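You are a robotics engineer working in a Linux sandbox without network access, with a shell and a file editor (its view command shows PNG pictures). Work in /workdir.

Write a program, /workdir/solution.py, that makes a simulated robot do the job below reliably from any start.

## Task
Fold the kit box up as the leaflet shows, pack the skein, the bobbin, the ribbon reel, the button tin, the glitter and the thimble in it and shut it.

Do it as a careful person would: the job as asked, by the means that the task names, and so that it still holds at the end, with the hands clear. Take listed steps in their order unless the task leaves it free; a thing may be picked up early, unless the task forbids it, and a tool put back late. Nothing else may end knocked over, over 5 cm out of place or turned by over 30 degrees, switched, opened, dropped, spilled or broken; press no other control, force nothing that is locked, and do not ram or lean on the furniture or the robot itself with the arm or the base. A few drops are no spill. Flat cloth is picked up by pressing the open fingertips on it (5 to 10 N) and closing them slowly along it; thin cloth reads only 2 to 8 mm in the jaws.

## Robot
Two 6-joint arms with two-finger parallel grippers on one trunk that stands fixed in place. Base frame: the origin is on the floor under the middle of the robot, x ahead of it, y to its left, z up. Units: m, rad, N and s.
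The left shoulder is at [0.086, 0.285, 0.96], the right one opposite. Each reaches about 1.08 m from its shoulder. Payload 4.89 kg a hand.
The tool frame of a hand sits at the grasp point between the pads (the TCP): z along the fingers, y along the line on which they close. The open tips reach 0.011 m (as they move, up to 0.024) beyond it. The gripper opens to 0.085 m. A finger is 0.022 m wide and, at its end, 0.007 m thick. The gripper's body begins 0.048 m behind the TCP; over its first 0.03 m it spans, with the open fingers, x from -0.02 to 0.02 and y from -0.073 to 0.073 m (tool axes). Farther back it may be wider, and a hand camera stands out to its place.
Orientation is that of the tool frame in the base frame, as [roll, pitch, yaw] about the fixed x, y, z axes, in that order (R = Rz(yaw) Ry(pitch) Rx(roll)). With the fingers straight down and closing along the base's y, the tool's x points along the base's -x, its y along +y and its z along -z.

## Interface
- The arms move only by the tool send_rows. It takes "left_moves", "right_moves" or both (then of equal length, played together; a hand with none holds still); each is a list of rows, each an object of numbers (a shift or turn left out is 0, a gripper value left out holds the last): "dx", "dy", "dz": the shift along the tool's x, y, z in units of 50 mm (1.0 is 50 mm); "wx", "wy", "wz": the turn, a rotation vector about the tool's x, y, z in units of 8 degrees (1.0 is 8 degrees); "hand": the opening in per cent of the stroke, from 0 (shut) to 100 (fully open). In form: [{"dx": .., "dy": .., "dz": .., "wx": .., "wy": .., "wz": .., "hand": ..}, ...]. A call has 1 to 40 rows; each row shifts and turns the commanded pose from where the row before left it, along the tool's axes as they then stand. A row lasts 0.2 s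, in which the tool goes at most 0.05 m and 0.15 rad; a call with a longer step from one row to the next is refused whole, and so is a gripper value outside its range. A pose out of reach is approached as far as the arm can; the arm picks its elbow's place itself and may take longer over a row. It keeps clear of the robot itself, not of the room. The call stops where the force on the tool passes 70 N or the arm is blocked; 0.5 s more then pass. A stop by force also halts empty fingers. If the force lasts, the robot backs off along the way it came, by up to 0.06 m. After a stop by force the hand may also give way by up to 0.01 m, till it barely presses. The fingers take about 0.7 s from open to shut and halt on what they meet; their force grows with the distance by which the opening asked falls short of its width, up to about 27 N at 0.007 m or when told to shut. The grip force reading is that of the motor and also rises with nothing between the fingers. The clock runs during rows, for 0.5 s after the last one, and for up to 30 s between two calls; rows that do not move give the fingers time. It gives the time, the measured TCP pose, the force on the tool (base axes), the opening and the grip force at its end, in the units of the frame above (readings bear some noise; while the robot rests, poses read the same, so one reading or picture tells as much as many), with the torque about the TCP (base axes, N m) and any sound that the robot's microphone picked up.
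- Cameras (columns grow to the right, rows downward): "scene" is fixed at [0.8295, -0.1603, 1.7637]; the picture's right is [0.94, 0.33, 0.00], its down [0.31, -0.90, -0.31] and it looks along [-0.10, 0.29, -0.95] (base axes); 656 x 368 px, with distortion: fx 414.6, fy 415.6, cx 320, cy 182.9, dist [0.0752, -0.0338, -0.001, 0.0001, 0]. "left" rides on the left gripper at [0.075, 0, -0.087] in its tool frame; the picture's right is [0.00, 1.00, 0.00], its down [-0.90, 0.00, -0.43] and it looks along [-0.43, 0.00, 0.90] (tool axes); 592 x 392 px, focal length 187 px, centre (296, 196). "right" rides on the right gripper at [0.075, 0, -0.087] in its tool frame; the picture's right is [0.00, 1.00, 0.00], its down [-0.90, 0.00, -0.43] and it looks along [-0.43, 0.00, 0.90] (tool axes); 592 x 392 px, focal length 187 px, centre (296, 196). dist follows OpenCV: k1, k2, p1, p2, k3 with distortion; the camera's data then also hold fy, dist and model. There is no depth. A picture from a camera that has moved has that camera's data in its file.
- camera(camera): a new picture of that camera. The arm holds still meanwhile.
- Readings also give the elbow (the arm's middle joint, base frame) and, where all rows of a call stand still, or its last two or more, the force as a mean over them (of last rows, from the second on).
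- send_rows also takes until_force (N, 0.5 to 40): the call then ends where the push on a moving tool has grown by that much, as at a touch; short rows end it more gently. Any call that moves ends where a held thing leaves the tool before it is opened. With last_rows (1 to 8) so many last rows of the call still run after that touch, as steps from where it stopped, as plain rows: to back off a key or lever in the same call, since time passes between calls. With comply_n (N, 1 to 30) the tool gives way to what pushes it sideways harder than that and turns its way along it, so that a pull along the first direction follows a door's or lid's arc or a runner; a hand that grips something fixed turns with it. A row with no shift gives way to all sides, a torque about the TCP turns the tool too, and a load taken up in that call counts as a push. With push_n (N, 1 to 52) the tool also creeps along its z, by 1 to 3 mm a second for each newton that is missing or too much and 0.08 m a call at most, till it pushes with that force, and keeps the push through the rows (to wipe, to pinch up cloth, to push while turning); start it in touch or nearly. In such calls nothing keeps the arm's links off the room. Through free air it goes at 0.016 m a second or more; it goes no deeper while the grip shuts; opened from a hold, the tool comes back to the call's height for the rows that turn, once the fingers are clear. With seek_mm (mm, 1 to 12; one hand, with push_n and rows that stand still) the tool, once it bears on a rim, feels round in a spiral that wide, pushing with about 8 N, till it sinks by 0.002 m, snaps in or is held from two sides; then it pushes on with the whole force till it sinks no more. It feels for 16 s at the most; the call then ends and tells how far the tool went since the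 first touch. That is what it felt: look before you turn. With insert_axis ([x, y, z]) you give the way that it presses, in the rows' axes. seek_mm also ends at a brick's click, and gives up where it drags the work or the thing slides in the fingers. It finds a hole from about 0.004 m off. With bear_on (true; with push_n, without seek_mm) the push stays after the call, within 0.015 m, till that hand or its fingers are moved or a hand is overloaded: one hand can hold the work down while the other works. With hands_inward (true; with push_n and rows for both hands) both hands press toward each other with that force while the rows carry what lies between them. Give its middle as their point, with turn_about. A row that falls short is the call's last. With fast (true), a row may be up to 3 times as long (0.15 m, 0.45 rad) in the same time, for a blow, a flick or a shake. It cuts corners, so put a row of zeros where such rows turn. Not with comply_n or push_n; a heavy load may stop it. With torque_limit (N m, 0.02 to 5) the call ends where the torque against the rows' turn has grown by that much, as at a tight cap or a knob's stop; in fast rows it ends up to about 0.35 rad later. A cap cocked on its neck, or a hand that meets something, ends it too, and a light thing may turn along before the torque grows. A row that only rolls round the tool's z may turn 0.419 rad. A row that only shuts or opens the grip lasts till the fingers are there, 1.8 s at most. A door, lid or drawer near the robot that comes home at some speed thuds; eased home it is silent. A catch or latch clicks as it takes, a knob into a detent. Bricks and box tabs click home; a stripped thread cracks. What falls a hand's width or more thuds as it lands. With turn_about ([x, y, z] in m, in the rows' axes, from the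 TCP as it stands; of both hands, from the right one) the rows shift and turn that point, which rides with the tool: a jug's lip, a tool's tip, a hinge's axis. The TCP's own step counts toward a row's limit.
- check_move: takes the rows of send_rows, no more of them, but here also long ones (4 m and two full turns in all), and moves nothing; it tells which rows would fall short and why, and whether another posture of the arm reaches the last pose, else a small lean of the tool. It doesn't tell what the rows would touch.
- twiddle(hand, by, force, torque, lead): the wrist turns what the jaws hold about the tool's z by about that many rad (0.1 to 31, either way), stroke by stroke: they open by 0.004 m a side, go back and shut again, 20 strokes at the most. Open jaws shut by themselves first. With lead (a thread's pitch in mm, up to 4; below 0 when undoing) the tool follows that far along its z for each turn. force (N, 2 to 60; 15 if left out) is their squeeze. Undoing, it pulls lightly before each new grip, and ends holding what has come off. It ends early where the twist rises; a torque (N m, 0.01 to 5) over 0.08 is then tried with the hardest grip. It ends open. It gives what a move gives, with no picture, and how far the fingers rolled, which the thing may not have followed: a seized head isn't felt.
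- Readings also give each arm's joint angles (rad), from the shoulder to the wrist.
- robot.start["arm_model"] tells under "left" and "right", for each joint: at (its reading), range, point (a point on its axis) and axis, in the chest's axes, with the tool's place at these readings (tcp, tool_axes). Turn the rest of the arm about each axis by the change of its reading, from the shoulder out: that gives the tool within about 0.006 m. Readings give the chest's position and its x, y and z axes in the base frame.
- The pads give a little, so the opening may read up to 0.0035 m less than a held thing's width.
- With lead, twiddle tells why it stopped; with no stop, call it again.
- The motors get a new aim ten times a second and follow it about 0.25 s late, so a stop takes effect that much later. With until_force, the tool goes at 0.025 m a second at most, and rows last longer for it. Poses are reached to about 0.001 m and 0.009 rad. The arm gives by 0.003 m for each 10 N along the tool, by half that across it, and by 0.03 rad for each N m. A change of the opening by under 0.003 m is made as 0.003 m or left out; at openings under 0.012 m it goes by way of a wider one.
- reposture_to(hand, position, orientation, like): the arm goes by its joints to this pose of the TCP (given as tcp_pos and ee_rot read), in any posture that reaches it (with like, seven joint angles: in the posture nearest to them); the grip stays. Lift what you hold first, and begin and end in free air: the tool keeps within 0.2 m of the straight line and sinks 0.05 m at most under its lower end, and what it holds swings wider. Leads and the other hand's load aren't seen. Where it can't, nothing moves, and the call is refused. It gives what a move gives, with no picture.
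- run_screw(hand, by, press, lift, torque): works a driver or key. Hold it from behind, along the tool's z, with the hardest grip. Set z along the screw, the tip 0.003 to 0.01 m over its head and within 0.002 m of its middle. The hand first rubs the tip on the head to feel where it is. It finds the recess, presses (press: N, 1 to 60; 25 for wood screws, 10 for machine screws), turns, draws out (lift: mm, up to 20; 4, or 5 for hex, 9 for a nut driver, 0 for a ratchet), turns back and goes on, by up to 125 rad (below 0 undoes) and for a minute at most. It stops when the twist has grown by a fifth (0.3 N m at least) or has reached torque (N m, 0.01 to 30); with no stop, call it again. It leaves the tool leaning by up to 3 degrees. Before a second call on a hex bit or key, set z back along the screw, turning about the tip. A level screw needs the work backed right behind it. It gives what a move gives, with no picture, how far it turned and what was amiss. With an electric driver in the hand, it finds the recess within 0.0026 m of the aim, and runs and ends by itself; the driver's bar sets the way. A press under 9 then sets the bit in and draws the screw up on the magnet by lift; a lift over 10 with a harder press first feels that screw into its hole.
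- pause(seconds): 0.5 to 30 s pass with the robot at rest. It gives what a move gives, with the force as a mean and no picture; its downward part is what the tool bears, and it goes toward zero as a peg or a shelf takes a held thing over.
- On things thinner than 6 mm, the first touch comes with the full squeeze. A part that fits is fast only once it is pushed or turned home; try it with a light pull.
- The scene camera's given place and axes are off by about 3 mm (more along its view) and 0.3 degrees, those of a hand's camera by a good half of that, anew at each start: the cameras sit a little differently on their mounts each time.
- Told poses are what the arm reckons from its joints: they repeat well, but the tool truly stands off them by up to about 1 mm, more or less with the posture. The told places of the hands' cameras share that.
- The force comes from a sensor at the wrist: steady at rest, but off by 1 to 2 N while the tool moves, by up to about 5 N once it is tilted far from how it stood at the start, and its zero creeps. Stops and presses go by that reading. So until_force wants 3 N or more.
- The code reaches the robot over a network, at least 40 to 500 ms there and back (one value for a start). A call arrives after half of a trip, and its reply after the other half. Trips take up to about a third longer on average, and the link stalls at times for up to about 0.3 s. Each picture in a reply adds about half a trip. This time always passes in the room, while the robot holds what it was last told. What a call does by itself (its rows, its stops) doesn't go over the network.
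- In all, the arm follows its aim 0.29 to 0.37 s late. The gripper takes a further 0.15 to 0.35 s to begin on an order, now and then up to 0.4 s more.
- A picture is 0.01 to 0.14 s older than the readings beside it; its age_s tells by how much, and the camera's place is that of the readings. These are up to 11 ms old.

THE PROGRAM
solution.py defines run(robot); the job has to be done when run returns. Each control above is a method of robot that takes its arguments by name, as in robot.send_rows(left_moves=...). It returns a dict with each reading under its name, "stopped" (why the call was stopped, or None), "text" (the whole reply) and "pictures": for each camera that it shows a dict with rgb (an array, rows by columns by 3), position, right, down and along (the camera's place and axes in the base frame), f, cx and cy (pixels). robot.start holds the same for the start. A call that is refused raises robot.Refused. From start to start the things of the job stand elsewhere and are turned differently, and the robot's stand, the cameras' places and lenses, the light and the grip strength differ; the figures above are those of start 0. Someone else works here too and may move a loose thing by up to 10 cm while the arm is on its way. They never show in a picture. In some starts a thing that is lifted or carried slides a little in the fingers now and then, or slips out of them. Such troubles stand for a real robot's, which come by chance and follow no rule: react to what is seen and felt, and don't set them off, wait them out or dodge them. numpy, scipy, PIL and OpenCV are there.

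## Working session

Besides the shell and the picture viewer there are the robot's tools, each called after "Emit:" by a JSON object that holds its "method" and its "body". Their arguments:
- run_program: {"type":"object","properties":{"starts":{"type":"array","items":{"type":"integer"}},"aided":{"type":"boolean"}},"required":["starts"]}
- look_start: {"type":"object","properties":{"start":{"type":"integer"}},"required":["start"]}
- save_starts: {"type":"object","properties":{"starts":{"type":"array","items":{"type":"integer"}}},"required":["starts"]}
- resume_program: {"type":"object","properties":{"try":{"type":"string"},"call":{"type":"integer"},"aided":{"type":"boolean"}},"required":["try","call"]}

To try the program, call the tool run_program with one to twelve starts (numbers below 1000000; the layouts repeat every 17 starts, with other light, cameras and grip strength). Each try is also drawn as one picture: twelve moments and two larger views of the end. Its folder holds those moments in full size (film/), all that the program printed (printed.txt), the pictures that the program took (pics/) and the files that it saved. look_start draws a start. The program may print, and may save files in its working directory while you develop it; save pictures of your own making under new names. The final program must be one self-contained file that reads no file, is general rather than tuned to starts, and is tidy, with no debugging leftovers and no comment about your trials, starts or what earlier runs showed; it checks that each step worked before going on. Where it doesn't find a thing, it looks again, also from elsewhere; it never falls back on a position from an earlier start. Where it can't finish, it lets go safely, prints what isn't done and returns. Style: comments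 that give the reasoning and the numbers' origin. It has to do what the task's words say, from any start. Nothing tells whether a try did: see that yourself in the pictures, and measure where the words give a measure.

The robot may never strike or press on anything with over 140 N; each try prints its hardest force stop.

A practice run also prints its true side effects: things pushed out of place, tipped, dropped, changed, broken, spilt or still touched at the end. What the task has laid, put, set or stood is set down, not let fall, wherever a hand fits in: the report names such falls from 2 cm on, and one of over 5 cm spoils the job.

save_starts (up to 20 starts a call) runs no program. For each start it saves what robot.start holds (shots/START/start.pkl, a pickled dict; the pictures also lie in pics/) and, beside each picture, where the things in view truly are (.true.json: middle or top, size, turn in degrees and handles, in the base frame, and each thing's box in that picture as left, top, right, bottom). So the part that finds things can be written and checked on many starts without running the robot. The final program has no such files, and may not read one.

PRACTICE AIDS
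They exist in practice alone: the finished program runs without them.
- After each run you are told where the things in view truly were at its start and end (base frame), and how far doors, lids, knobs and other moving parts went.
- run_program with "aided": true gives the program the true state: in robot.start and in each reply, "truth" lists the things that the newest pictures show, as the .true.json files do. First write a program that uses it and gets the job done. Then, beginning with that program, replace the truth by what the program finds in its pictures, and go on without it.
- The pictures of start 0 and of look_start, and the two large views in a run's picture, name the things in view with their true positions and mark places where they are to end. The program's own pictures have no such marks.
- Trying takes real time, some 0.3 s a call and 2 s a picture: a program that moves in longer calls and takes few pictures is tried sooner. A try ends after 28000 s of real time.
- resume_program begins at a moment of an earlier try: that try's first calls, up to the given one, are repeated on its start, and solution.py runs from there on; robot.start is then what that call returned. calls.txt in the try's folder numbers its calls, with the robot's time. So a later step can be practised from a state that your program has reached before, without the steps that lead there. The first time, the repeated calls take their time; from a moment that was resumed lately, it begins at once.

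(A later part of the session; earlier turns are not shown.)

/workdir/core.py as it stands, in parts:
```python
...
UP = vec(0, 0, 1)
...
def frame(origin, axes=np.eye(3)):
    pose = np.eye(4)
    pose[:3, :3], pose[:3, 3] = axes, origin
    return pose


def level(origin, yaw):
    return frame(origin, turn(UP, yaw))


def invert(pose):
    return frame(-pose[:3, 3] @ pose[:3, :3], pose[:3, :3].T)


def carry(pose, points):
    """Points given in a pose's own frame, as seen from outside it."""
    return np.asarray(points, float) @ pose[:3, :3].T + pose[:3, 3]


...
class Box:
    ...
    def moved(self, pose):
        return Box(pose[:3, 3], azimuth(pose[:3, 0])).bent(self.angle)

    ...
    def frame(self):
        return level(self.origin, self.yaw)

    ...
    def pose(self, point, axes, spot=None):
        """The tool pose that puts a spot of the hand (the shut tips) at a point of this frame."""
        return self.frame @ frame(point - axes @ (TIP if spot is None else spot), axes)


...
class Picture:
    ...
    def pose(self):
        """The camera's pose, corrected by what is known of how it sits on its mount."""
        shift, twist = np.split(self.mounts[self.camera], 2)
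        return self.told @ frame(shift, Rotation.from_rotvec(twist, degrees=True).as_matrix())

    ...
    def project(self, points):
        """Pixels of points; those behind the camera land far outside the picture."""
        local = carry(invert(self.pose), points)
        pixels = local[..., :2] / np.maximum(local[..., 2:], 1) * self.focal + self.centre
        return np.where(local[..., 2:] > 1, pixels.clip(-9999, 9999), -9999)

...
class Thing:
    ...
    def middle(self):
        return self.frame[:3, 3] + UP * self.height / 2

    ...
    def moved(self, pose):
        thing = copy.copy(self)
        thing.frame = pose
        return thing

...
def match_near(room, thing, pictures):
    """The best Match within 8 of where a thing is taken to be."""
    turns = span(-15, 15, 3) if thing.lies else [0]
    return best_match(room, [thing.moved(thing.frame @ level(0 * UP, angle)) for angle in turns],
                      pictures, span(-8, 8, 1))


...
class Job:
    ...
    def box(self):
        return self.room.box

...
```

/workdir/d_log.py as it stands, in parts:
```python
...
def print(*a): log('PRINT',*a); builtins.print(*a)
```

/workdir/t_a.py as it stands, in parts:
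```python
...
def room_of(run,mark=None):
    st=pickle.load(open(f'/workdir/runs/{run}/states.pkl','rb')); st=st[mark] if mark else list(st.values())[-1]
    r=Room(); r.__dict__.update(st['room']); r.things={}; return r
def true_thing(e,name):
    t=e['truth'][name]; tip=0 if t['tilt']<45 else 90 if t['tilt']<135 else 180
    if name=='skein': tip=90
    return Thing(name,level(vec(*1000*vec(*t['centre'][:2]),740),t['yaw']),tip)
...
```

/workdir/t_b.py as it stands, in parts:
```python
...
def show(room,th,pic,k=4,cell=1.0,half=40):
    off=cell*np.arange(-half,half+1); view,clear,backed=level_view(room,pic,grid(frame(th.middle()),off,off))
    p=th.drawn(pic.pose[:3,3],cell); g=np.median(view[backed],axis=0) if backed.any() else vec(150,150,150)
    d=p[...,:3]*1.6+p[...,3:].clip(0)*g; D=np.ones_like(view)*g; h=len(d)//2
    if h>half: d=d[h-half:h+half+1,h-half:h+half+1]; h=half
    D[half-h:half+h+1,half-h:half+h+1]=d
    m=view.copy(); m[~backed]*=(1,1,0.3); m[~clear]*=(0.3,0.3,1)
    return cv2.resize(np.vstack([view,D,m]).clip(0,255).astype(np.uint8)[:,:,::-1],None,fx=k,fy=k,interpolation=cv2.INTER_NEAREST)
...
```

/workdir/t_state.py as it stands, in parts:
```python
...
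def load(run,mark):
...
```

```bash
cd /workdir && cat src/l_pack.py src/m_job.py
```

```text
# ---------------------------------------------------------------------------------------------
# Packing
# ---------------------------------------------------------------------------------------------

# The corners (u, v) of the part of the floor that ears, wings and flap keep clear of as the lid
# comes down.
PACKING = vec(-76, -78), vec(68, 78)
# A place (u, v) for each thing, the skein lying along v.  Packed in order, things and fingers
# then keep 10 from each other and from the walls.
SLOTS = {'skein': (-2, 32), 'bobbin': (46, 37), 'ribbon reel': (-6, -53), 'button tin': (45, -31),
         'glitter': (-48, -8), 'thimble': (-47, 42)}


# A thing in a hand, and the tool's pose in the thing's frame.
Load = collections.namedtuple('Load', 'side thing grasp')


def spare_room(thing, poses):
    """How far inside the packing area a thing lies, at each of these poses in the box's frame."""
    outline = thing.outline(poses)[..., :2]
    return np.minimum(outline - PACKING[0], PACKING[1] - outline).min((1, 2))


def is_packed(job, thing, slack=4):
    """Whether a thing lies in the packing area, give or take what pictures can tell."""
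    return spare_room(thing, (invert(job.box.frame) @ thing.frame)[None])[0] > -slack


def opening_for(thing, slope):
    """13 to spare a side; less where the jaws slope (a sine), or the lower one would be in the
    table before they are round the thing."""
    return thing.width + 26 - 22 * abs(slope)


def grasps(thing):
    """Costs, and tool poses in a thing's frame, for taking it by its sides.  The hand leans to
    reach far, best away from its camera.  A round thing lets the jaws stay level then, but for the
    farthest places, where that would take the last joint to its stop."""
    is_round, costs, poses = not thing.lies, [], []
    # What leans on a wall is taken farther down, where the fingers are clear of that.
    middle = UP * thing.height * (0.7 if is_round else 0.5) - (thing.tip == 45) * vec(16, 0, 12)
    for camera, lean, roll in itertools.product(
            range(0, 360, 15 if is_round else 180), (-25, -12, 0, 12, 22, 30, 37, 44, 51, 58),
            (0, -10, 10) if is_round else (0, -10, 10, -20, 20, -27, 27, -33, 33, -38, 38)):
        if is_round and roll and lean < 44:
            continue
        axes = turn(heading(camera), roll) @ tool(camera, camera + 180, lean)
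        # The pads' lowest corner stays 2.5 over the table, also while the jaws are still open.
        wide = opening_for(thing, axes[2, 1])
        low = 2.5 + PAD_X * abs(axes[2, 0]) + (wide / 2 + 5) * abs(axes[2, 1])
        beyond = min((middle[2] - low) / -axes[2, 2], 11)
        if beyond > -5:
            poses.append(frame(middle + (beyond - reach(thing.width)) * axes[:, 2], axes))
            costs.append(abs(lean) / 20 + (roll / (6 if is_round else 14)) ** 2)
    return np.array(costs), np.array(poses)


def places_in_box(job, thing):
    """Costs, and poses in the box's frame, of the free places nearest to a thing's slot."""
    offsets = np.arange(-10, 11) * np.abs(np.arange(-10, 11)) ** 0.5 * 3.5
    slot = vec(*SLOTS[thing.name], CARD)
    spots = grid(frame(slot), offsets, offsets).reshape(-1, 3)
    poses = np.array([level(spot, 90) for spot in spots[norm(spots - slot).argsort()]])
    free = job.room.clearance(thing.outline(job.box.frame @ poses) + 5 * UP) > 5
    poses = poses[free & (spare_room(thing, poses) >= 0)][:50]
    yaws = range(0, 360, 180 if thing.lies else 15)
    poses = np.concatenate([poses @ level(0 * UP, yaw) for yaw in yaws])
    return norm(poses[:, :3, 3] - slot) / 8, poses


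def places_on_table(job, thing):
    """The same for free places on the table near the box, where both arms reach well."""
    box, offsets = job.box, span(-360, 360, 30)
    spots = grid(box.frame, offsets, offsets).reshape(-1, 3)
    costs = norm(spots - box.origin) / 100 + norm(spots - thing.frame[:3, 3]) / 200
    free = ((job.room.clearance(spots[:, None] + 30 * UP) > 85) & (norm(spots - box.origin) > 150)
            & (job.room.inside(spots) > 60) & (norm(spots - thing.frame[:3, 3]) > 60)
            & (spots[:, 0] < 870))
    order = np.flatnonzero(free)[costs[free].argsort()][:30]
    swings = (0, -30, 30, -60, 60)
    poses = [invert(box.frame) @ level(spots[i], azimuth(thing.frame[:3, 0]) + swing)
             for i in order for swing in swings]
    return (costs[order, None] + np.abs(swings) / 100).ravel(), np.reshape(poses, (-1, 4, 4))


def take(job, side, name, grasp):
    """Take a thing from where it stands."""
    hands, thing = job.hands, job.room.things[name]
    pose, wide = thing.frame @ grasp, opening_for(thing, grasp[2, 1])
    hands.travel({side: (shifted(pose, -75 * pose[:3, 2]), wide)})
    hands.go(side, shifted(pose, -42 * pose[:3, 2]), touch='things')
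    job.load = Load(side, job.room.things.pop(name), grasp)
    # Feeling its way, as the thing may have been moved since the last picture.
    if hands.go(side, pose, step=5, touch='things', until_force=6):
        raise Trouble('a finger met something on the way down')
    # Jaws told to shut press with up to 45 N, which would crack the reel.  They go in by their
    # least step, which adds 20 N at most, till they hold firmly.  The skein gives by 12 till then.
    first = thing.width - (15 if name == 'skein' else 2.5)
    for opening in np.arange(first, 0.3 * thing.width, -3.2):
        hands.grip(side, opening, 'things')
        if hands.holds(side, 10):
            break
    hands.expect_hold(side, 0, wide - 4)


def slide(job, side, name, pose, dip, pull):
    """Slide a thing that the jaws cannot get round.  The shut tips come down to `pose`, or till
    they touch it, and then go on by `dip` and by `pull`."""
    hands, thing = job.hands, job.room.things[name]
    hands.travel({side: (shifted(pose, 60 * UP + pull), 0)})
    job.load = Load(side, job.room.things.pop(name), invert(thing.frame) @ pose)
    hands.go(side, shifted(pose, 20 * UP), touch='things')
    hands.go(side, pose, step=4, touch='things', until_force=3)
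    dipped = shifted(hands.pose[side], dip)
    hands.go(side, dipped, shifted(dipped, pull), step=4, touch='things')
    hands.nudge(side, 60 * UP, touch='things')
    job.load, job.room.things[name] = None, thing.moved(shifted(thing.frame, pull))


def bring(job, goal):
    """Carry the held thing, level, to over its `goal` in the box's frame.  It goes only as high as
    it has to, so that it would not fall far."""
    hands, (side, thing, grasp) = job.hands, job.load
    start, end = hands.pose[side] @ invert(grasp), job.box.frame @ goal
    yaw, swing = azimuth(start[:3, 0]), wrap(azimuth(end[:3, 0]) - azimuth(start[:3, 0]))
    shift = end[:3, 3] - start[:3, 3]
    # Of the two ways to turn, the one that does not take the last joint past its stop.
    for swing in (swing, swing - math.copysign(360, swing)):
        count = math.ceil(max(norm(shift[:2]) / 15, abs(swing) / 7, 1))
        poses = np.array([level(start[:3, 3] + share * shift, yaw + share * swing)
                          for share in np.linspace(0, 1, count + 1)])
        if Posture(side, poses @ grasp).smooth():
            break
    heights, above = np.full(len(poses), np.inf), np.full(len(poses), True)
    for height in range(112, 10, -6):
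        poses[:, 2, 3] = job.room.top + height
        spheres = Posture(side, poses @ grasp).spheres(thing.width)
        free = np.minimum(job.room.clearance(thing.outline(poses)), job.room.gap(spheres)) > 13
        above &= free | (heights == np.inf)
        heights[above & free] = height
    if heights.max() == np.inf:
        raise NoWay('something is in the way')
    # Rising and sinking by 10 a step at most, it is up in good time.
    steps = np.arange(len(poses))
    slopes = 10 * (np.abs(steps - steps[:, None]) - 1).clip(0)
    poses[:, 2, 3] = job.room.top + (heights - slopes).max(1)
    hands.go(side, *poses @ grasp, step=20, touch='things')
    hands.expect_hold(side, 0, STROKE)


def put(job, goal):
    """Lower the held thing till it stands, which is early if it has slid in the fingers."""
    hands, (side, thing, grasp) = job.hands, job.load
    thing = thing.moved(job.box.frame @ goal)
    pose = thing.frame @ grasp
    height = hands.pose[side][2, 3] - pose[2, 3]
    hands.go(side, shifted(pose, height * UP), touch='things')
    if height > 50:
        hands.go(side, shifted(pose, 45 * UP), step=15, touch='things')
    hands.go(side, shifted(pose, -1.5 * UP), step=5, touch='things', until_force=4)
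    if hands.pose[side][2, 3] > pose[2, 3] + 20:
        hands.go(side, shifted(pose, height * UP), step=15)
        raise Trouble('it met something on the way down')
    hands.grip(side, max(hands.width(side), thing.width) + 8, 'things')
    job.load = None
    hands.go(side, shifted(pose, -35 * pose[:3, 2]), shifted(pose, 50 * UP - 35 * pose[:3, 2]),
             step=15, touch='things')
    job.room.things[thing.name] = thing


def deliver(job, side, goal):
    bring(job, goal)
    put(job, goal)


def fetch(job, side, name, grasp, goal):
    take(job, side, name, grasp)
    deliver(job, side, goal)


def best_goals(job, side, thing, grasp, places, count):
    """The few cheapest (cost, goal) among `places` for a thing that is held in this way."""
    costs, goals = places
    poses = job.box.frame @ goals @ grasp
    near = Posture(side, poses).spare > 1
    if not near.any():
        return []
    rows = np.stack([poses[near] @ frame(-back * UP) for back in (0, 18, 35)], axis=1)
    costs = costs[near] + job.rate(side, rows, thing.width + 8, 'things')[0]
    return [(costs[i], goals[near][i]) for i in costs.argsort()[:count] if costs[i] < np.inf]


def plan_fetch(job, name, find_places):
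    """The cheapest Way to bring a thing to one of the places that find_places gives, or None."""
    without = job.twin()
    thing = without.room.things.pop(name)
    (costs, poses), places, options = grasps(thing), find_places(without, thing), []
    rows = thing.frame @ np.stack([poses @ frame(-75 * UP), poses], axis=1)
    for side in OTHER:
        totals = costs + without.rate(side, rows, np.repeat(opening_for(thing, poses[:, 2, 1]), 2),
                                      'things')[0]
        options += [(totals[i], i, side) for i in totals.argsort()[:12] if totals[i] < np.inf]
    best = None
    for total, i, side in sorted(options) if len(places[0]) else ():
        if best and total + places[0].min() + 1 > best.cost:
            break
        variants = [(costs[i] + cost, (side, name, poses[i], goal))
                    for cost, goal in best_goals(without, side, thing, poses[i], places, 5)]
        way = job.plan(fetch, variants, job.parking)
        best = way if way and (not best or way.cost < best.cost) else best
    return best


def plan_deliver(job, find_places):
    """The same for the thing that is held."""
    side, thing, grasp = job.load
    goals = best_goals(job, side, thing, grasp, find_places(job, thing), 30)
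    return job.plan(deliver, [(cost, (side, goal)) for cost, goal in goals], job.parking)


def plan_slide(job, name):
    """The cheapest Way to slide a thing to where it has more room, or else nearer; or None."""
    without, variants = job.twin(), []
    thing = without.room.things.pop(name)
    pulls = np.vstack([far * RING for far in (0, 8, 16, 24)])
    poses = np.array([shifted(thing.frame, pull) for pull in pulls])
    gaps = without.room.clearance(poses[:, None, :3, 3] + 5 * UP).reshape(4, -1) - thing.width / 2
    merits = np.where(np.minimum.accumulate(gaps) > -8, gaps, -np.inf).ravel()  # not through a wall
    if is_packed(job, thing, 30):
        merits += 2 * np.minimum(spare_room(thing, invert(job.box.frame) @ poses), 2)
    pull, hemmed_in = pulls[len(RING) + merits[len(RING):].argmax()], gaps[0, 0] < 35
    # Pressed by 1.5, which is 4 N, it follows the pads and the loose box hardly does.
    for side, camera, lean, off in itertools.product(
            OTHER if hemmed_in else (), range(0, 360, 30), (0, 15), (0, 5)):
        axes = tool(camera, azimuth(pull), lean)
        top = thing.middle() + (thing.height / 2 - 3) * UP + off * pull / norm(pull)
        variants.append((lean / 10 + off / 5,
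                         (side, name, frame(top - axes @ TIP, axes), -1.5 * UP, pull)))
    # Lying across the arm at the end of its reach, it would need one finger under the table.  It
    # would also roll out from under the tips, so their lower edge is hooked behind its top.
    for side, back, camera, lean in itertools.product(
            OTHER if thing.lies and not hemmed_in else (), range(110, 251, 5), (90, -90),
            (44, 51, 58)):
        axes, behind = tool(back + camera, back, lean), UP - heading(back)
        edge = TIP - vec(0, PAD_Y, 0) * np.sign(axes[2, 1])
        pose = frame(thing.middle() + 0.3 * thing.width * behind - axes @ edge, axes)
        variants.append((lean / 20, (side, name, pose, -7 * behind, 43 * heading(back))))
    return job.plan(slide, variants, job.parking)


def plan_pack(job, name):
    """Straight into the box; or, if the hand has to lean too far for that, first nearer to it."""
    if job.load:
        thing, plan = job.load.thing, functools.partial(plan_deliver, job)
    else:
        thing, plan = job.room.things[name], functools.partial(plan_fetch, job, name)
    direct = plan(places_in_box)
    if direct and (direct.cost < 6 or norm(thing.frame[:3, 3] - job.box.origin) < 280):
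        return direct
    way = plan(places_on_table) or direct or (None if job.load else plan_slide(job, name))
    if way is None:
        raise NoWay('the arms have no way to do it')
    return way


# ---------------------------------------------------------------------------------------------
# The job
# ---------------------------------------------------------------------------------------------

def retreat(job, height=125):
    """Let go of the card, and draw both hands back along their fingers, which takes them apart."""
    hands = job.hands
    for side in sorted(OTHER, key=lambda side: -hands.pose[side][2, 3]):
        try:
            if 1.5 < hands.width(side) < 12:
                hands.grip(side, 30)
            rise = job.room.top + height - carry(hands.pose[side], TIP)[2]
            back = -hands.pose[side][:3, 2]
            if rise > 0:
                first = shifted(hands.pose[side], min(rise, 70) * back / max(back[2], 0.7))
                hands.go(side, first, shifted(first, max(rise - 70, 0) * UP), step=15)
        except Trouble as trouble:
            print(f'Could not lift the {side} hand: {trouble}')


def prepare(job, plan, *wanted):
    """Plan a step and bring the hands to its start; again if anything proves to be elsewhere.  The
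    step is about the `wanted` thing, or else about the box."""
    def places():
        return [job.box.frame, *(job.room.things[name].frame for name in SIZES)]

    for _ in range(5):
        way, planned = plan(), places()
        if way is None:
            raise NoWay('the arms have no way to do it')
        job.begin(way)
        pictures = [job.picture(side) for side in (way.arguments[:1] if wanted else OTHER)]
        if not wanted:
            look(job, pictures=pictures)
        check_things(job, pictures, wanted)
        far, angles = np.transpose(list(map(apart, planned, places())))
        if far.max() < 6 and angles[0] < 2 and angles.max() < 7:
            way.stand.follow(job.box.frame @ invert(planned[0]))
            job.begin(way)
            return way
    raise Trouble('things do not stay put')


def play(job, way):
    """Do a planned fold, with the other hand pinning the box."""
    hands, stand, pinning = job.hands, way.stand, OTHER[way.arguments[0]]
    hands.go(pinning, shifted(stand.pose, 6 * UP))
    # Leaning fingers give as much again as the arm does.
    hands.nudge(pinning, -(6 + 1.25 * stand.force / hands.STIFFNESS) * UP, step=9)
    hands.press(pinning, -UP, stand.force, 8)
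    way.script(job, *way.arguments)
    hands.go(pinning, shifted(stand.pose, 4 * UP), stand.above, step=20)
    if way.sequel:
        way.sequel(job, *way.arguments)


def fold(job, name):
    """Make a fold and see that it has taken; if not, again, harder and further."""
    plan, angles, least = FOLDS[name]
    for job.failures in range(5):
        try:
            if plan(job, name) is None:
                make_room(job, [name])
            play(job, prepare(job, lambda: plan(job, name)))
            job.box.angle.update(angles)
        except Trouble as trouble:
            print(f'The {name} gave trouble: {trouble}')
            retreat(job)
        look(job, list(least))
        short = max(angle - job.box.angle[panel] for panel, angle in least.items())
        if short <= 0:
            job.failures = 0
            if name == 'front wall':
                job.box.angle.update(angles)    # it stands only when locked, and all is square then
            return
        print(f'The {name} is {short:.0f} degrees short')
    raise Trouble(f'the {name} could not be folded')


def make_room(job, names):
    """Slide the box to where these folds can be done, unless they can be done where it is."""
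    way = best_move(job, names)
    if way is not None:
        goal = way.arguments[1]
        way = prepare(job, lambda: plan_drag(job, goal))
        drag(job, *way.arguments)
        look(job)


def recover(job):
    """After trouble with a thing: unless the hand still carries it, open and raise the hand."""
    if job.load is None:
        return
    hands, (side, thing, grasp) = job.hands, job.load
    hands.wait(1)
    under = hands.pose[side] @ invert(grasp)
    if hands.holds(side) and under[2, 3] > job.room.top + 8:
        return
    hands.grip(side, max(hands.opening[side], thing.width + 8))
    job.load = None
    job.room.things[thing.name] = thing.moved(level(vec(*under[:2, 3], job.room.top),
                                                    azimuth(under[:3, 0])))
    hands.nudge(side, max(job.room.top + 75 - carry(hands.pose[side], TIP)[2], 1) * UP, step=15)


def pack(job, name):
    """Put a thing in the box, unless it is there, and see that it lies there."""
    for _ in range(10):
        if job.load is None and is_packed(job, job.room.things[name]):
            return
        try:
            if job.load is None:
                way = prepare(job, lambda: plan_pack(job, name), name)
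                if way.script is slide:
                    slide(job, *way.arguments)
                    find(job, name)
                    continue
                take(job, *way.arguments[:3])
            # The box is loose too: it is looked at before the way to it, and from right over it.
            if not glance(job):
                look(job)
            way, planned = plan_pack(job, name), job.box.frame
            job.begin(way)
            side, goal = way.arguments
            bring(job, goal)
            glance(job, [side])
            if max(apart(planned, job.box.frame)) > 8:
                raise Trouble('the box has been moved')
            put(job, goal)
        except Trouble as trouble:
            print(f'The {name} gave trouble: {trouble}')
            recover(job)
        if job.load is None:
            find(job, name)
    # If it cannot be got away from a wall, it is in the box all the same.
    if job.load or not is_packed(job, job.room.things[name], 20):
        raise Trouble(f'the {name} could not be packed')


def count_contents(job):
    """See all six in the box at once, and pack again what is not."""
    for _ in range(3):
        pictures = job.views(job.box.origin, 250)
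        look(job, pictures=pictures)
        check_things(job, pictures, SIZES)
        strays = [name for name in SIZES if not is_packed(job, job.room.things[name], 20)]
        if not strays:
            return
        for name in strays:
            pack(job, name)
    raise Trouble('things do not stay in the box')


def shut(job):
    """Shut the lid, and see that it stays shut."""
    for _ in range(4):
        went_home = True
        try:
            make_room(job, ['lid'])
            play(job, prepare(job, lambda: plan_shut(job, 'lid')))
        except Trouble as trouble:
            print(f'The lid gave trouble: {trouble}')
            went_home = False
        retreat(job, 250)       # over a lid that springs up again
        look_at_lid(job)
        gap = 180 - job.box.angle['back wall'] - job.box.angle['lid']
        if went_home and gap < 6 and job.box.angle['back wall'] > 80:
            return
        print(f'The lid stands {gap:.0f} degrees open')
        if gap > 60:
            count_contents(job)
            for name in SIZES:
                pack(job, name)     # something may be in its way
    raise Trouble('the lid could not be shut')


def let_go(job):
    """Set down what a hand holds, on a free place or else right there, and lift the hands."""
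    try:
        way = job.load and plan_deliver(job, places_on_table)
        if way:
            job.begin(way)
            deliver(job, *way.arguments)
        elif job.load:
            side, thing, grasp = job.load
            height = (job.hands.pose[side] @ invert(grasp))[2, 3] - job.room.top
            job.hands.nudge(side, -height * UP, step=5, until_force=4)
            job.hands.grip(side, thing.width + 8)
    except Trouble as trouble:
        print(f'Could not set it down: {trouble}')
    retreat(job, 200)


def steps():
    """The job in order: what each step is for, and its function and arguments."""
    yield 'find the blank and the six things', lambda job: find_all(job, survey(job)), ()
    # The blank can be slid only by a side that stands, and has to be done with before the lid.
    first, *walls = STAGES[0][0]
    for names in ([first], walls, STAGES[1][0]):
        if names != [first]:
            yield f'make room for the {names[0]}', make_room, [names]
        for name in names:
            yield f'fold the {name}', fold, [name]
    for name in SIZES:
        yield f'pack the {name}', pack, [name]
    yield 'count the contents', count_contents, ()
    yield 'shut the lid', shut, ()


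def run(robot):
    job, to_do = Job(robot), list(steps())
    try:
        while to_do:
            _, step, arguments = to_do[0]
            step(job, *arguments)
            del to_do[0]
        print('The box is folded, packed and shut.')
    except Exception as trouble:    # whatever it is, the hands have to end clear
        print(f'Stopped: {trouble}.')
        print('Not done: ' + ', '.join(purpose for purpose, *_ in to_do) + '.')
        let_go(job)
```

```bash
cd /workdir && export OMP_NUM_THREADS=1 OPENBLAS_NUM_THREADS=1 && cat t_a.py && sed -n 532,640p runs/084_start74/log.txt | cut -c1-200 | grep -v "near button tin .* 0\.[01]"
```

```text
from dev import *
import recs,sys
def room_of(run,mark=None):
    st=pickle.load(open(f'/workdir/runs/{run}/states.pkl','rb')); st=st[mark] if mark else list(st.values())[-1]
    r=Room(); r.__dict__.update(st['room']); r.things={}; return r
def true_thing(e,name):
    t=e['truth'][name]; tip=0 if t['tilt']<45 else 90 if t['tilt']<135 else 180
    if name=='skein': tip=90
    return Thing(name,level(vec(*1000*vec(*t['centre'][:2]),740),t['yaw']),tip)
if __name__=='__main__':
    E=recs.load('074_start62'); room=Room(); room.box=E[8]['box']; pics=[e['pic'] for e in E[:9]]
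    room.table=find_table(pics,room.box); room.leaflet=level(vec(618,640,740),0); print(room.table[:3,3],azimuth(room.table[:3,0]))
    for e in E[:16]:
        if 'button tin' not in e['truth']: continue
        th=true_thing(e,'button tin'); m=match_near(room,th,[e['pic']])
        print(e['n'],'%.2f/%.2f'%m[1:],m.thing.frame[:2,3]-th.frame[:2,3],room.inside(th.middle()))
    E=recs.load('074_start52'); room=room_of('074_start52')
    for e in [e for e in E if e['n']>=334][:7]:
        room.box=e['box']; th=true_thing(e,'button tin')
        m=match_far(room,'button tin',[e['pic']],th.middle(),50,[90])
        print(e['n'],'%.2f/%.2f'%m[1:],m.thing.frame[:2,3]-th.frame[:2,3],azimuth(m.thing.frame[:3,0]),e['truth']['button tin'])
    begin 0.7 fetch ['left', 'button tin', '', ''] least 21 
313 t741 L[224.8 -73.6  76.6] F[-1.  0.  1.] w68.0  
    off l [ 0.8 -0.2 -0.3] [0.1 0.1 0.4]
314   pic left true@[ 0. -2.] -0.3 tilt0 rs=90 rfe=90 ls=90 lfe=90 fw=90 wt=93 iw=86 rw=90
      near button tin 0 0.73/1.0 1
      near glitter 0 0.84/1.0 1
      near thimble 0 0.64/1.0 1
    begin 0.7 fetch ['left', 'button tin', '', ''] least 21 
315 t743 L[225.7 -73.2  76.7] F[0. 0. 0.] w68.0  
    off l [ 1.7 -0.8 -0.2] [ 0.   0.1 -0.1]
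316 t745 L[225.3 -73.   43.9] F[0. 0. 0.] w68.0  
317 t748 L[225.6 -73.2   2. ] F[-0. -0.  0.] w68.0  
318 t750 L[225.7 -73.2   1.8] F[-0.  0.  0.] w42.0 g18  
319   pic left true@[ 0. -2.] -0.3 tilt0 rs=90 rfe=90 ls=90 lfe=90 fw=90 wt=93 iw=86 rw=90
320   pic right true@[ 0. -2.] -0.3 tilt0 rs=90 rfe=90 ls=90 lfe=90 fw=90 wt=93 iw=86 rw=90
    locate 2 0.4 ['359/447'] est@[620.  152.9 739.8] -1.8 rs=90 rfe=90 rbe=93 ls=90 lfe=90 lbe=95 fw=90 wt=90 iw=90 bw=34 lid=2 flap=67 rw=89 lw=93 | true@[ 0.1 -1.9] -0.2 tilt0 rs=90 rfe=90 ls=90 lfe
    begin 0.4 deliver ['left', ''] least 21 
321 t755 L[ 47.3 -32.3  71.6] F[ 1.  0. -0.] w39.2 STOP stopped in row 14 (left hand): the held thing left the tool; the commanded  ['stopped in row 14 (left hand): the held thing left the tool; the c
PRINT The button tin gave trouble: stopped in row 14 (left hand): the held thing left the tool
322 t757   
323 t759 L[ 47.3 -32.3  71.5] F[ 1. -0. -0.] w50.1  
324 t761 L[ 47.4 -32.3  74.9] F[ 0.  0. -1.] w50.1  
    begin 0.1 look_from ['left', ''] least 85 
325 t763 L[ 47.4 -32.2 149.6] F[ 0.  0. -1.] w85.0  
    off l [-0.   0.1  0.1] [ 0.1 -0.3  0. ]
    TRUE button tin [717. 101. 761.] inbox [ 98.6 -48.9  21.2] yaw 88.0 tilt 90
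326   pic left true@[ 0.1 -1.9] -0.2 tilt0 rs=90 rfe=90 rbe=92 ls=90 lfe=90 fw=90 wt=93 iw=86
    begin 0.0 look_from ['left', ''] least 85 
327   pic left true@[ 0.1 -1.9] -0.2 tilt0 rs=90 rfe=90 rbe=92 ls=90 lfe=90 fw=90 wt=93 iw=86
      near button tin 90 0.27/1.1 2
    begin 0.1 look_from ['left', ''] least 85 
328 t774 L[ 47.2 -32.3 149.5] F[ 0. -0.  0.] w85.0  
    off l [-0.1 -0.  -0. ] [ 0.1  0.1 -0.1]
329   pic left true@[ 0.1 -1.9] -0.2 tilt0 rs=90 rfe=90 rbe=92 ls=90 lfe=90 fw=90 wt=93 iw=86
      near button tin 90 0.27/0.9 3
      near button tin 90 0.24/0.9 3
    begin 0.4 look_from ['left', ''] least 85 
330 t788 L[-49.2   0.2 139.1] F[0. 0. 1.] w85.0  
    off l [ 0.6 -0.2  0.1] [-0.3  0.   0.1]
331   pic left true@[ 0.1 -1.9] -0.2 tilt0 rs=90 rbe=92 ls=90 lbe=94 wt=93 bw=35 lw=93
      near button tin 90 0.29/0.9 3
      near button tin 90 0.24/1.0 3
    begin 0.3 look_from ['left', ''] least 85 
332 t796 L[169.8   7.6 138.5] F[-1.  0. -1.] w85.0  
    off l [-0.2  0.5 -0.5] [0.3 0.  0.1]
333   pic left true@[ 0.1 -1.9] -0.2 tilt0 rs=90 rfe=90 ls=90 lfe=90 lbe=94 fw=90 wt=93 iw=86
      near button tin 90 0.33/0.9 3
      near button tin 90 0.33/0.9 3
      near button tin 180 0.26/0.9 3
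    begin 0.1 look_from ['left', ''] least 85 
334 t805 L[102.8 -55.5 149.8] F[ 1.  0. -0.] w85.0  
    off l [ 0.1  0.3 -0.2] [-0.1  0.  -0.1]
335   pic left true@[ 0.1 -1.9] -0.2 tilt0 rs=90 rfe=90 rbe=92 ls=90 lfe=90 fw=90 wt=93 iw=86
    begin 0.2 look_from ['left', ''] least 85 
336 t810 L[104.1 -51.8 150. ] F[-1. -1.  0.] w85.0  
    off l [ 0.3 -0.2 -0. ] [ 0.1 -0.1  0.2]
337   pic left true@[ 0.1 -1.9] -0.2 tilt0 rs=90 rfe=90 rbe=92 ls=90 lfe=90 fw=90 wt=93 iw=86
    begin 0.4 look_from ['left', ''] least 85 
338 t814 L[-56.4 220.8 139. ] F[ 1. -0. -0.] w85.0  
    off l [-0.2  0.3 -0. ] [ 0.3 -0.1 -0. ]
339   pic left true@[ 0.1 -1.9] -0.2 tilt0 ls=90 lfe=90 lbe=94 wt=93 bw=35 lw=93
      near button tin 90 0.34/0.9 3
    begin 0.4 look_from ['left', ''] least 24 
340 t824 L[-192.1   91.7  150.2] F[0. 1. 0.] w85.0  
    off l [0.  0.1 0.2] [-0.1 -0.1  0. ]
341   pic left true@[ 0.1 -1.9] -0.2 tilt0 rbe=92 ls=90 lbe=94 bw=35 flap=69 rw=90 lw=93
    begin 0.1 look_from ['left', ''] least 40 
342 t828 L[-192.    94.1  150. ] F[0. 0. 0.] w85.0  
    off l [ 0.2 -0.5 -0. ] [ 0.  -0.1 -0. ]
343   pic left true@[ 0.1 -1.9] -0.2 tilt0 rbe=92 ls=90 lbe=94 bw=35 flap=69 rw=90 lw=93
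    begin 0.6 look_from ['left', ''] least 81 
344 t833 L[163.2 226.8 138.7] F[-1. -0.  0.] w85.0  
    off l [-0.5 -0.1 -0.3] [ 0.1  0.1 -0. ]
345   pic left true@[ 0.1 -1.9] -0.2 tilt0 ls=90 lfe=90 lbe=94 fw=90 wt=93 iw=86 rw=90
```

```bash
cd /workdir && export OMP_NUM_THREADS=1 OPENBLAS_NUM_THREADS=1 && cat > t_c.py <<'E'
from t_b import *
E=recs.load('084_start74'); room=room_of('084_start74'); ims=[]; full=[]
for e in [e for e in E if e['n']>=326][:9]:
    if 'button tin' not in e['truth']: continue
    room.box=e['box']; th=true_thing(e,'button tin'); th=th.moved(th.frame@level(0*UP,90))
    r=[]
    for a in (0,180):
        t=th.moved(th.frame@level(0*UP,a)); m=match_near(room,t,[e['pic']]); r.append('%.2f/%.2f'%m[1:])
    print(e['n'],r, carry(invert(room.box.frame),e['pic'].pose[:3,3]).round())
    ims.append(show(room,th,e['pic'],2)); 
    p=e['pic'].project(th.middle()).astype(int); im=cv2.copyMakeBorder(e['pic'].rgb.astype(np.uint8),60,60,60,60,0)
    full.append(cv2.resize(im[p[1]+20:p[1]+101,p[0]+20:p[0]+101,::-1],None,fx=2,fy=2,interpolation=cv2.INTER_CUBIC))
cv2.imwrite('tmp/a.png',np.vstack([np.hstack(ims),np.hstack([cv2.resize(f,(162,162)) for f in full])]))
E
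python t_c.py
```

```text
326 ['0.00/0.00', '0.00/0.00'] [-29. -34. 260.]
327 ['0.00/0.00', '0.00/0.00'] [-29. -34. 260.]
329 ['0.00/0.00', '0.00/0.00'] [ -5. -86. 260.]
331 ['0.00/0.00', '0.00/0.00'] [-51.  76. 249.]
333 ['0.33/0.91', '0.33/0.95'] [115.  59. 249.]
335 ['0.18/0.93', '0.19/0.94'] [ 64.   9. 260.]
337 ['0.13/0.51', '0.15/0.61'] [ 39. -91. 260.]
339 ['0.00/0.00', '0.00/0.00'] [-55. 145. 249.]
341 ['0.00/0.00', '0.00/0.00'] [-258.  129.  260.]
```

View /workdir/tmp/a.png

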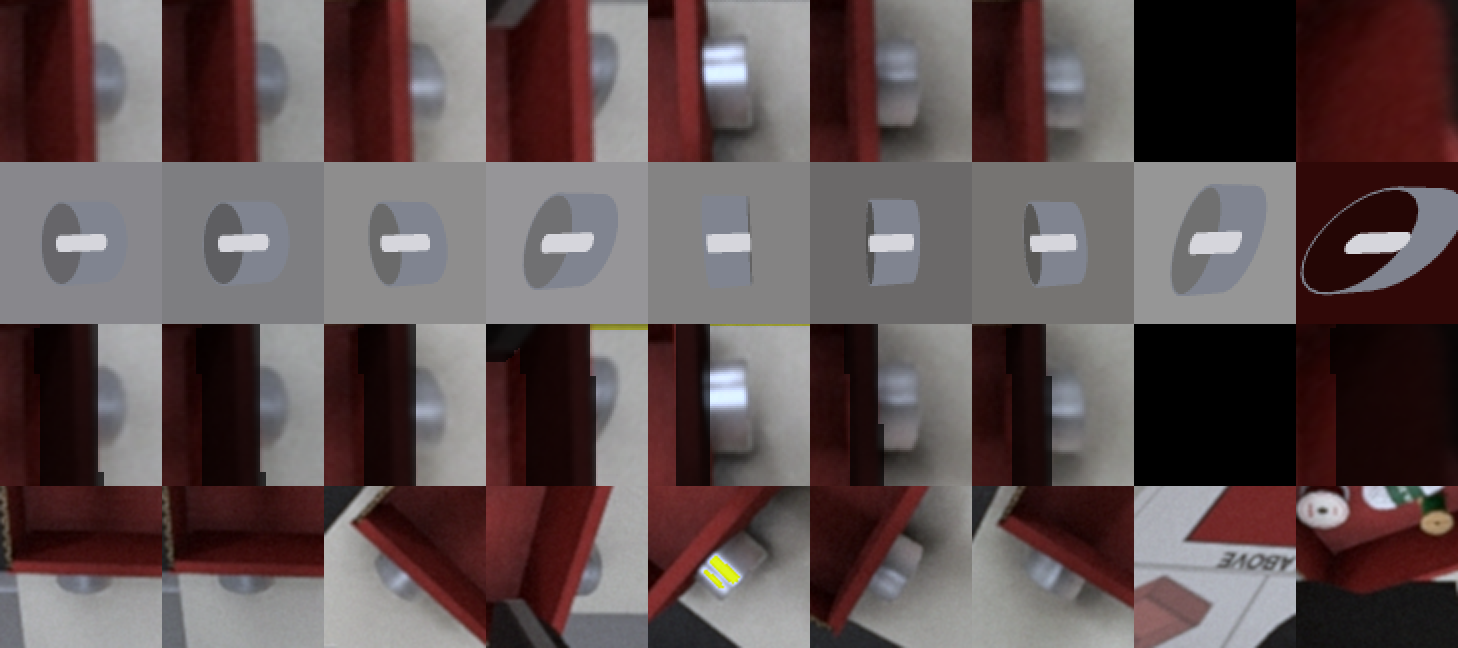

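```bash
cd /workdir && cat t_e.py t_h.py; ls -la tmp/*.pkl; cat src/h_plan.py; nproc
```

```text
from t_b import *
D=pickle.load(open('tmp/odd.pkl','rb')); ims=[]
for key,room,es in D:
    name=key[1]
    if name=='skein' and es[0]['truth'][name]['centre'][2]<0.765 or len(es)<3: continue
    room.things={}; room.box=es[0]['box']; th=true_thing(es[0],name); tip=th.tip
    m=match_far(room,name,[e['pic'] for e in es[:3]],th.middle(),50)
    out=[]
    for e in es[:4]:
        room.box=e['box']; mm=match_near(room,m.thing,[e['pic']]); out.append('%.2f/%.1f'%mm[1:])
        t=m.thing.moved(level(th.frame[:3,3],azimuth(m.thing.frame[:3,0])))
        im=show(room,t,e['pic'],2,1.0,36); ims.append(im[:2*im.shape[0]//3])
    ims+= [ims[-1]*0]*(4-len(es[:4]))
    print(key[:3],'%.2f/%.1f'%m[1:],'err %.0f'%norm(m.thing.frame[:2,3]-th.frame[:2,3]),'tip',m.thing.tip,'yaw %.0f'%azimuth(m.thing.frame[:3,0]),es[0]['truth'][name]['yaw'],out)
sheet(ims,12)
from t_b import *
U=pickle.load(open('tmp/up.pkl','rb')); D=pickle.load(open('tmp/odd.pkl','rb'))
def up(names=SIZES):
    for n in names:
        for k in (0,1):
            v=[]
            for r,nn,kk,room,e in U:
                if (nn,kk)==(n,k):
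                    room.box=e['box']; room.things={}; m=match_near(room,true_thing(e,n),[e['pic']])
                    if m.views>0.8: v.append(m.likeness)
            print('  ',n,k,len(v),np.percentile(v,(0,10,50,90)))
def odd(names):
    for key,room,es in D:
        if key[1] in names and len(es)>2:
            room.things={}; out=[]
            for e in es[:5]:
                room.box=e['box']; th=true_thing(e,key[1])
                ths=[th.moved(th.frame@level(0*UP,a)) for a in ((90,-90) if th.tip==90 and key[1]!='skein' else (0,))]
                m=max((match_near(room,t,[e['pic']]) for t in ths),key=lambda m:m.likeness); out.append('%.2f/%.1f'%m[1:])
            print('  ',key[:3],' '.join(out))
def swap(old,new):
    for k,v in PROFILES.items(): PROFILES[k]=[(a,b,new if c==old else c) for a,b,c in v]
if __name__=='__main__':
    N=['ribbon reel','button tin','glitter']
    up(N); odd(N); print('bluer'); swap(WHITE,(122,127,139,0)); swap(STEEL,(80,83,91,0)); up(N+['thimble']); odd(N)
-rw-r--r-- 1 agent agent  157898078 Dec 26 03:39 tmp/cases.pkl
-rw-r--r-- 1 agent agent  652107249 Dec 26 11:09 tmp/odd.pkl
-rw-r--r-- 1 agent agent        461 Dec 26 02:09 tmp/open0.pkl
-rw-r--r-- 1 agent agent        461 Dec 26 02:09 tmp/open1.pkl
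-rw-r--r-- 1 agent agent        461 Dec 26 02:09 tmp/open10.pkl
-rw-r--r-- 1 agent agent        461 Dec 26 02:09 tmp/open11.pkl
-rw-r--r-- 1 agent agent        461 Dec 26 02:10 tmp/open12.pkl
-rw-r--r-- 1 agent agent        461 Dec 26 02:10 tmp/open13.pkl
-rw-r--r-- 1 agent agent        461 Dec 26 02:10 tmp/open14.pkl
-rw-r--r-- 1 agent agent        461 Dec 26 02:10 tmp/open15.pkl
-rw-r--r-- 1 agent agent        461 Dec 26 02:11 tmp/open16.pkl
-rw-r--r-- 1 agent agent        461 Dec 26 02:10 tmp/open2.pkl
-rw-r--r-- 1 agent agent        461 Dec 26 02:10 tmp/open3.pkl
-rw-r--r-- 1 agent agent        461 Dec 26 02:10 tmp/open4.pkl
-rw-r--r-- 1 agent agent        461 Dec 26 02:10 tmp/open5.pkl
-rw-r--r-- 1 agent agent        461 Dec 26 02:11 tmp/open6.pkl
-rw-r--r-- 1 agent agent        461 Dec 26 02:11 tmp/open7.pkl
-rw-r--r-- 1 agent agent        461 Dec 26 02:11 tmp/open8.pkl
-rw-r--r-- 1 agent agent        461 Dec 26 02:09 tmp/open9.pkl
-rw-r--r-- 1 agent agent       6849 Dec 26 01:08 tmp/rec.pkl
-rw-r--r-- 1 agent agent      44192 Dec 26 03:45 tmp/res.pkl
-rw-r--r-- 1 agent agent      17888 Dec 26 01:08 tmp/states.pkl
-rw-r--r-- 1 agent agent  146327998 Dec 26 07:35 tmp/tin.pkl
-rw-r--r-- 1 agent agent 1432420536 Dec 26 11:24 tmp/up.pkl
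# ---------------------------------------------------------------------------------------------
# Choosing how to do a step
# ---------------------------------------------------------------------------------------------

CAMERA = vec(75, 0, -87)    # where a hand's camera sits, in the tool frame
# Standard errors of a camera's place and turn on its mount, from the robot's description.
MOUNT_DOUBT = vec(2, 2, 3, 0.25, 0.25, 0.25)


def risk(gap, spare=2):
    """Gaps under 25 and joints near their stops cost extra, on the scale of a step's variants."""
    return np.where((gap < 0) | (spare < 1), np.inf,
                    (np.clip(25 - gap, 0, 25) / 8) ** 2 + 2 * np.clip(2 - spare, 0, 1))


class Stand:
    """A place for the hand that does not act: in the air, or pressing down with a force."""

    def __init__(self, cost, pose, force=0, away=70 * UP):
        self.cost, self.pose, self.force = cost, pose, force
        self.above = shifted(pose, away) if force else pose

    def follow(self, change):
        """Go along with a small change in the place of the card that is pressed on."""
        if self.force:
            self.pose, self.above = change @ self.pose, change @ self.above


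# A planned step: the script's arguments, the hands that rehearsed it, the idle hand's stand, and
# the script that both hands go on with, if any.
Way = collections.namedtuple('Way', 'cost script arguments trial stand sequel', defaults=[None] * 5)


class Job:
    """The robot, what it knows of the room, and the means to plan a step."""

    def __init__(self, robot):
        self.room = Room()
        self.hands = RealHands(robot, self.room)
        self.mounts = {camera: np.zeros(6) for camera in (LEFT, RIGHT, 'scene')}
        self.load = None        # one of the six things, while a hand holds it
        self.failures = 0       # how often the fold in hand has not taken

    @property
    def box(self):
        return self.room.box

    def place_box(self, box):
        """Take the box to be elsewhere, and what is packed in it along with it."""
        change = box.frame @ invert(self.box.frame)
        for name, thing in self.room.things.items():
            if is_packed(self, thing):
                self.room.things[name] = thing.moved(change @ thing.frame)
        self.room.box = box

    def pictures_in(self, reply):
        arms = [Posture(side, self.hands.measured(side)).spheres(self.hands.width(side))
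                for side in OTHER]
        return [Picture(shot, camera, arms, self.mounts)
                for camera, shot in reply['pictures'].items()]

    def picture(self, camera):
        pictures = self.pictures_in(self.hands.call('camera', camera=camera))
        return next(picture for picture in pictures if picture.camera == camera)

    def twin(self, sides=OTHER):
        """A copy to rehearse with, that has these hands only."""
        twin = copy.copy(self)
        twin.room = copy.copy(self.room)
        twin.room.box, twin.room.things = self.box.bent({}), dict(self.room.things)
        twin.hands = Hands(twin.room, {side: self.hands.pose[side] for side in sides},
                           {side: self.hands.opening[side] for side in sides})
        return twin

    def rehearse(self, script, arguments, sides=OTHER):
        """Play a script on the model.  Returns the hands that played it, or None if it fails."""
        trial = self.twin(sides)
        try:
            script(trial, *arguments)
        except NoWay:
            return None
        return trial.hands

    def plan(self, script, variants, stands=None, shapes=None):
        """The cheapest Way to do a step, or None.

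        `variants` are (cost, arguments) for the script.  With `stands`, the first argument is the
        one hand that the script moves, and stands(side) lists places for the other; `shapes` are
        then the states of the box that it must keep clear of.
        """
        best, rated = Way(np.inf), {}
        for cost, arguments in sorted(variants, key=lambda variant: variant[0]):
            if cost >= best.cost:
                break
            trial = self.rehearse(script, arguments, arguments[:1] if stands else OTHER)
            if trial is None:
                continue
            cost += risk(trial.least, trial.spare)
            for side, (pose, _) in trial.first.items():
                cost += self.effort(side, Posture(side, pose))[0]
            if not stands:
                best = Way(cost, script, arguments, trial) if cost < best.cost else best
                continue
            other = OTHER[arguments[0]]
            if other not in rated:
                places = stands(other)
                costs, spheres = self.rate(other, [[stand.above, stand.pose] for stand in places],
                                           0, 'card', shapes)
                costs += [stand.cost for stand in places]
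                rated[other] = [(costs[i], places[i], spheres[i]) for i in costs.argsort()]
            swept = np.concatenate(trial.swept)
            for more, stand, spheres in rated[other]:
                if cost + more >= best.cost:
                    break
                # A few poses of the acting hand rule out most places quickly.
                if cost + more + risk(gap_between(swept[::10], spheres[1]).min()) < best.cost:
                    total = cost + more + risk(min(gap_between(swept, spheres[1]).min(),
                                                   gap_between(swept[0], spheres[0])))
                    if total < best.cost:
                        best = Way(total, script, arguments, trial, stand)
        return best if best.cost < np.inf else None

    def rate(self, side, poses, opening, touch, shapes=None):
        """For each row of poses, what it costs an arm to take them all, and its spheres there."""
        posture, rows = Posture(side, poses), np.shape(poses)[:2]
        spheres = posture.spheres(opening)
        gaps = np.minimum(self.room.gap(spheres, touch, shapes), own_gap(spheres))
        costs = risk(gaps.reshape(rows).min(1), posture.spare.reshape(rows).min(1))
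        return costs + self.effort(side, posture)[::rows[1]], spheres.reshape(*rows, -1, 3)

    def parking(self, side):
        """Places in the air for an idle hand: where it is, or high up on its own side."""
        here, outward = self.hands.pose[side], 1 if side == LEFT else -1
        if self.load and side == self.load.side:
            return [Stand(0, here)]
        stands = [Stand(0, here)] if self.room.gap(self.hands.spheres(side))[0] > 25 else []
        for x, y in itertools.product((300, 450, 600), (100, 250, 400, 550)):
            place = vec(x, outward * y, self.room.top + 340)
            posture = Posture(side, frame(place, tool(180)))
            pose = posture.rolled_to(Posture(side, here).joints[:, 5].clip(-2.5, 2.5))[0]
            stands.append(Stand(1, pose))
        return stands

    def effort(self, side, posture):
        """A small cost for the way from where an arm is to each pose of a posture."""
        here = self.hands.pose[side]
        roll = posture.joints[:, 5] - Posture(side, here).joints[:, 5]
        return np.abs(roll) / 8 + norm(posture.poses[:, :3, 3] - here[:3, 3]) / 1000

    def begin(self, way):
        """Bring both hands to where a planned step starts."""
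        goals = dict(way.trial.first)
        if way.stand is not None:
            other = OTHER[way.arguments[0]]
            goals[other] = way.stand.above, 0 if way.stand.force else self.hands.opening[other]
        self.hands.travel(goals)

    def view(self, target, distance, sides=OTHER, cameras=range(0, 360, 45), slant=0.1):
        """A picture of a point from above, by a hand whose camera stands toward one of these
        azimuths.  It comes in a list, which is empty if no hand gets there."""
        # Lines of sight that slant by 0.1 to 0.3 pass where the fingers leave the picture free.
        spot = CAMERA + distance * vec(-slant, 0, 1)

        def look_from(job, side, axes):
            job.hands.travel({side: (frame(target - axes @ spot, axes), STROKE)})

        variants = []
        for side, camera, lean in itertools.product(sides, cameras, (0, 15, 30, 45)):
            axes = tool(camera, azimuth(self.hands.home(side)[:3, 3] * (0, 1, 0) - target), lean)
            if not self.load or side != self.load.side:
                variants.append((lean / 8, (side, axes)))
        way = self.plan(look_from, variants, self.parking)
        if way is None:
            return []
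        try:
            self.begin(way)
        except Trouble:
            return []
        return [self.picture(way.arguments[0])]

    def views(self, target, distance):
        """Two such pictures from the left and the right, so that one at least is free of glare."""
        return [picture for camera in (90, -90) for picture
                in self.view(target, distance, cameras=camera + span(-60, 60, 30), slant=0.3)]


2
```

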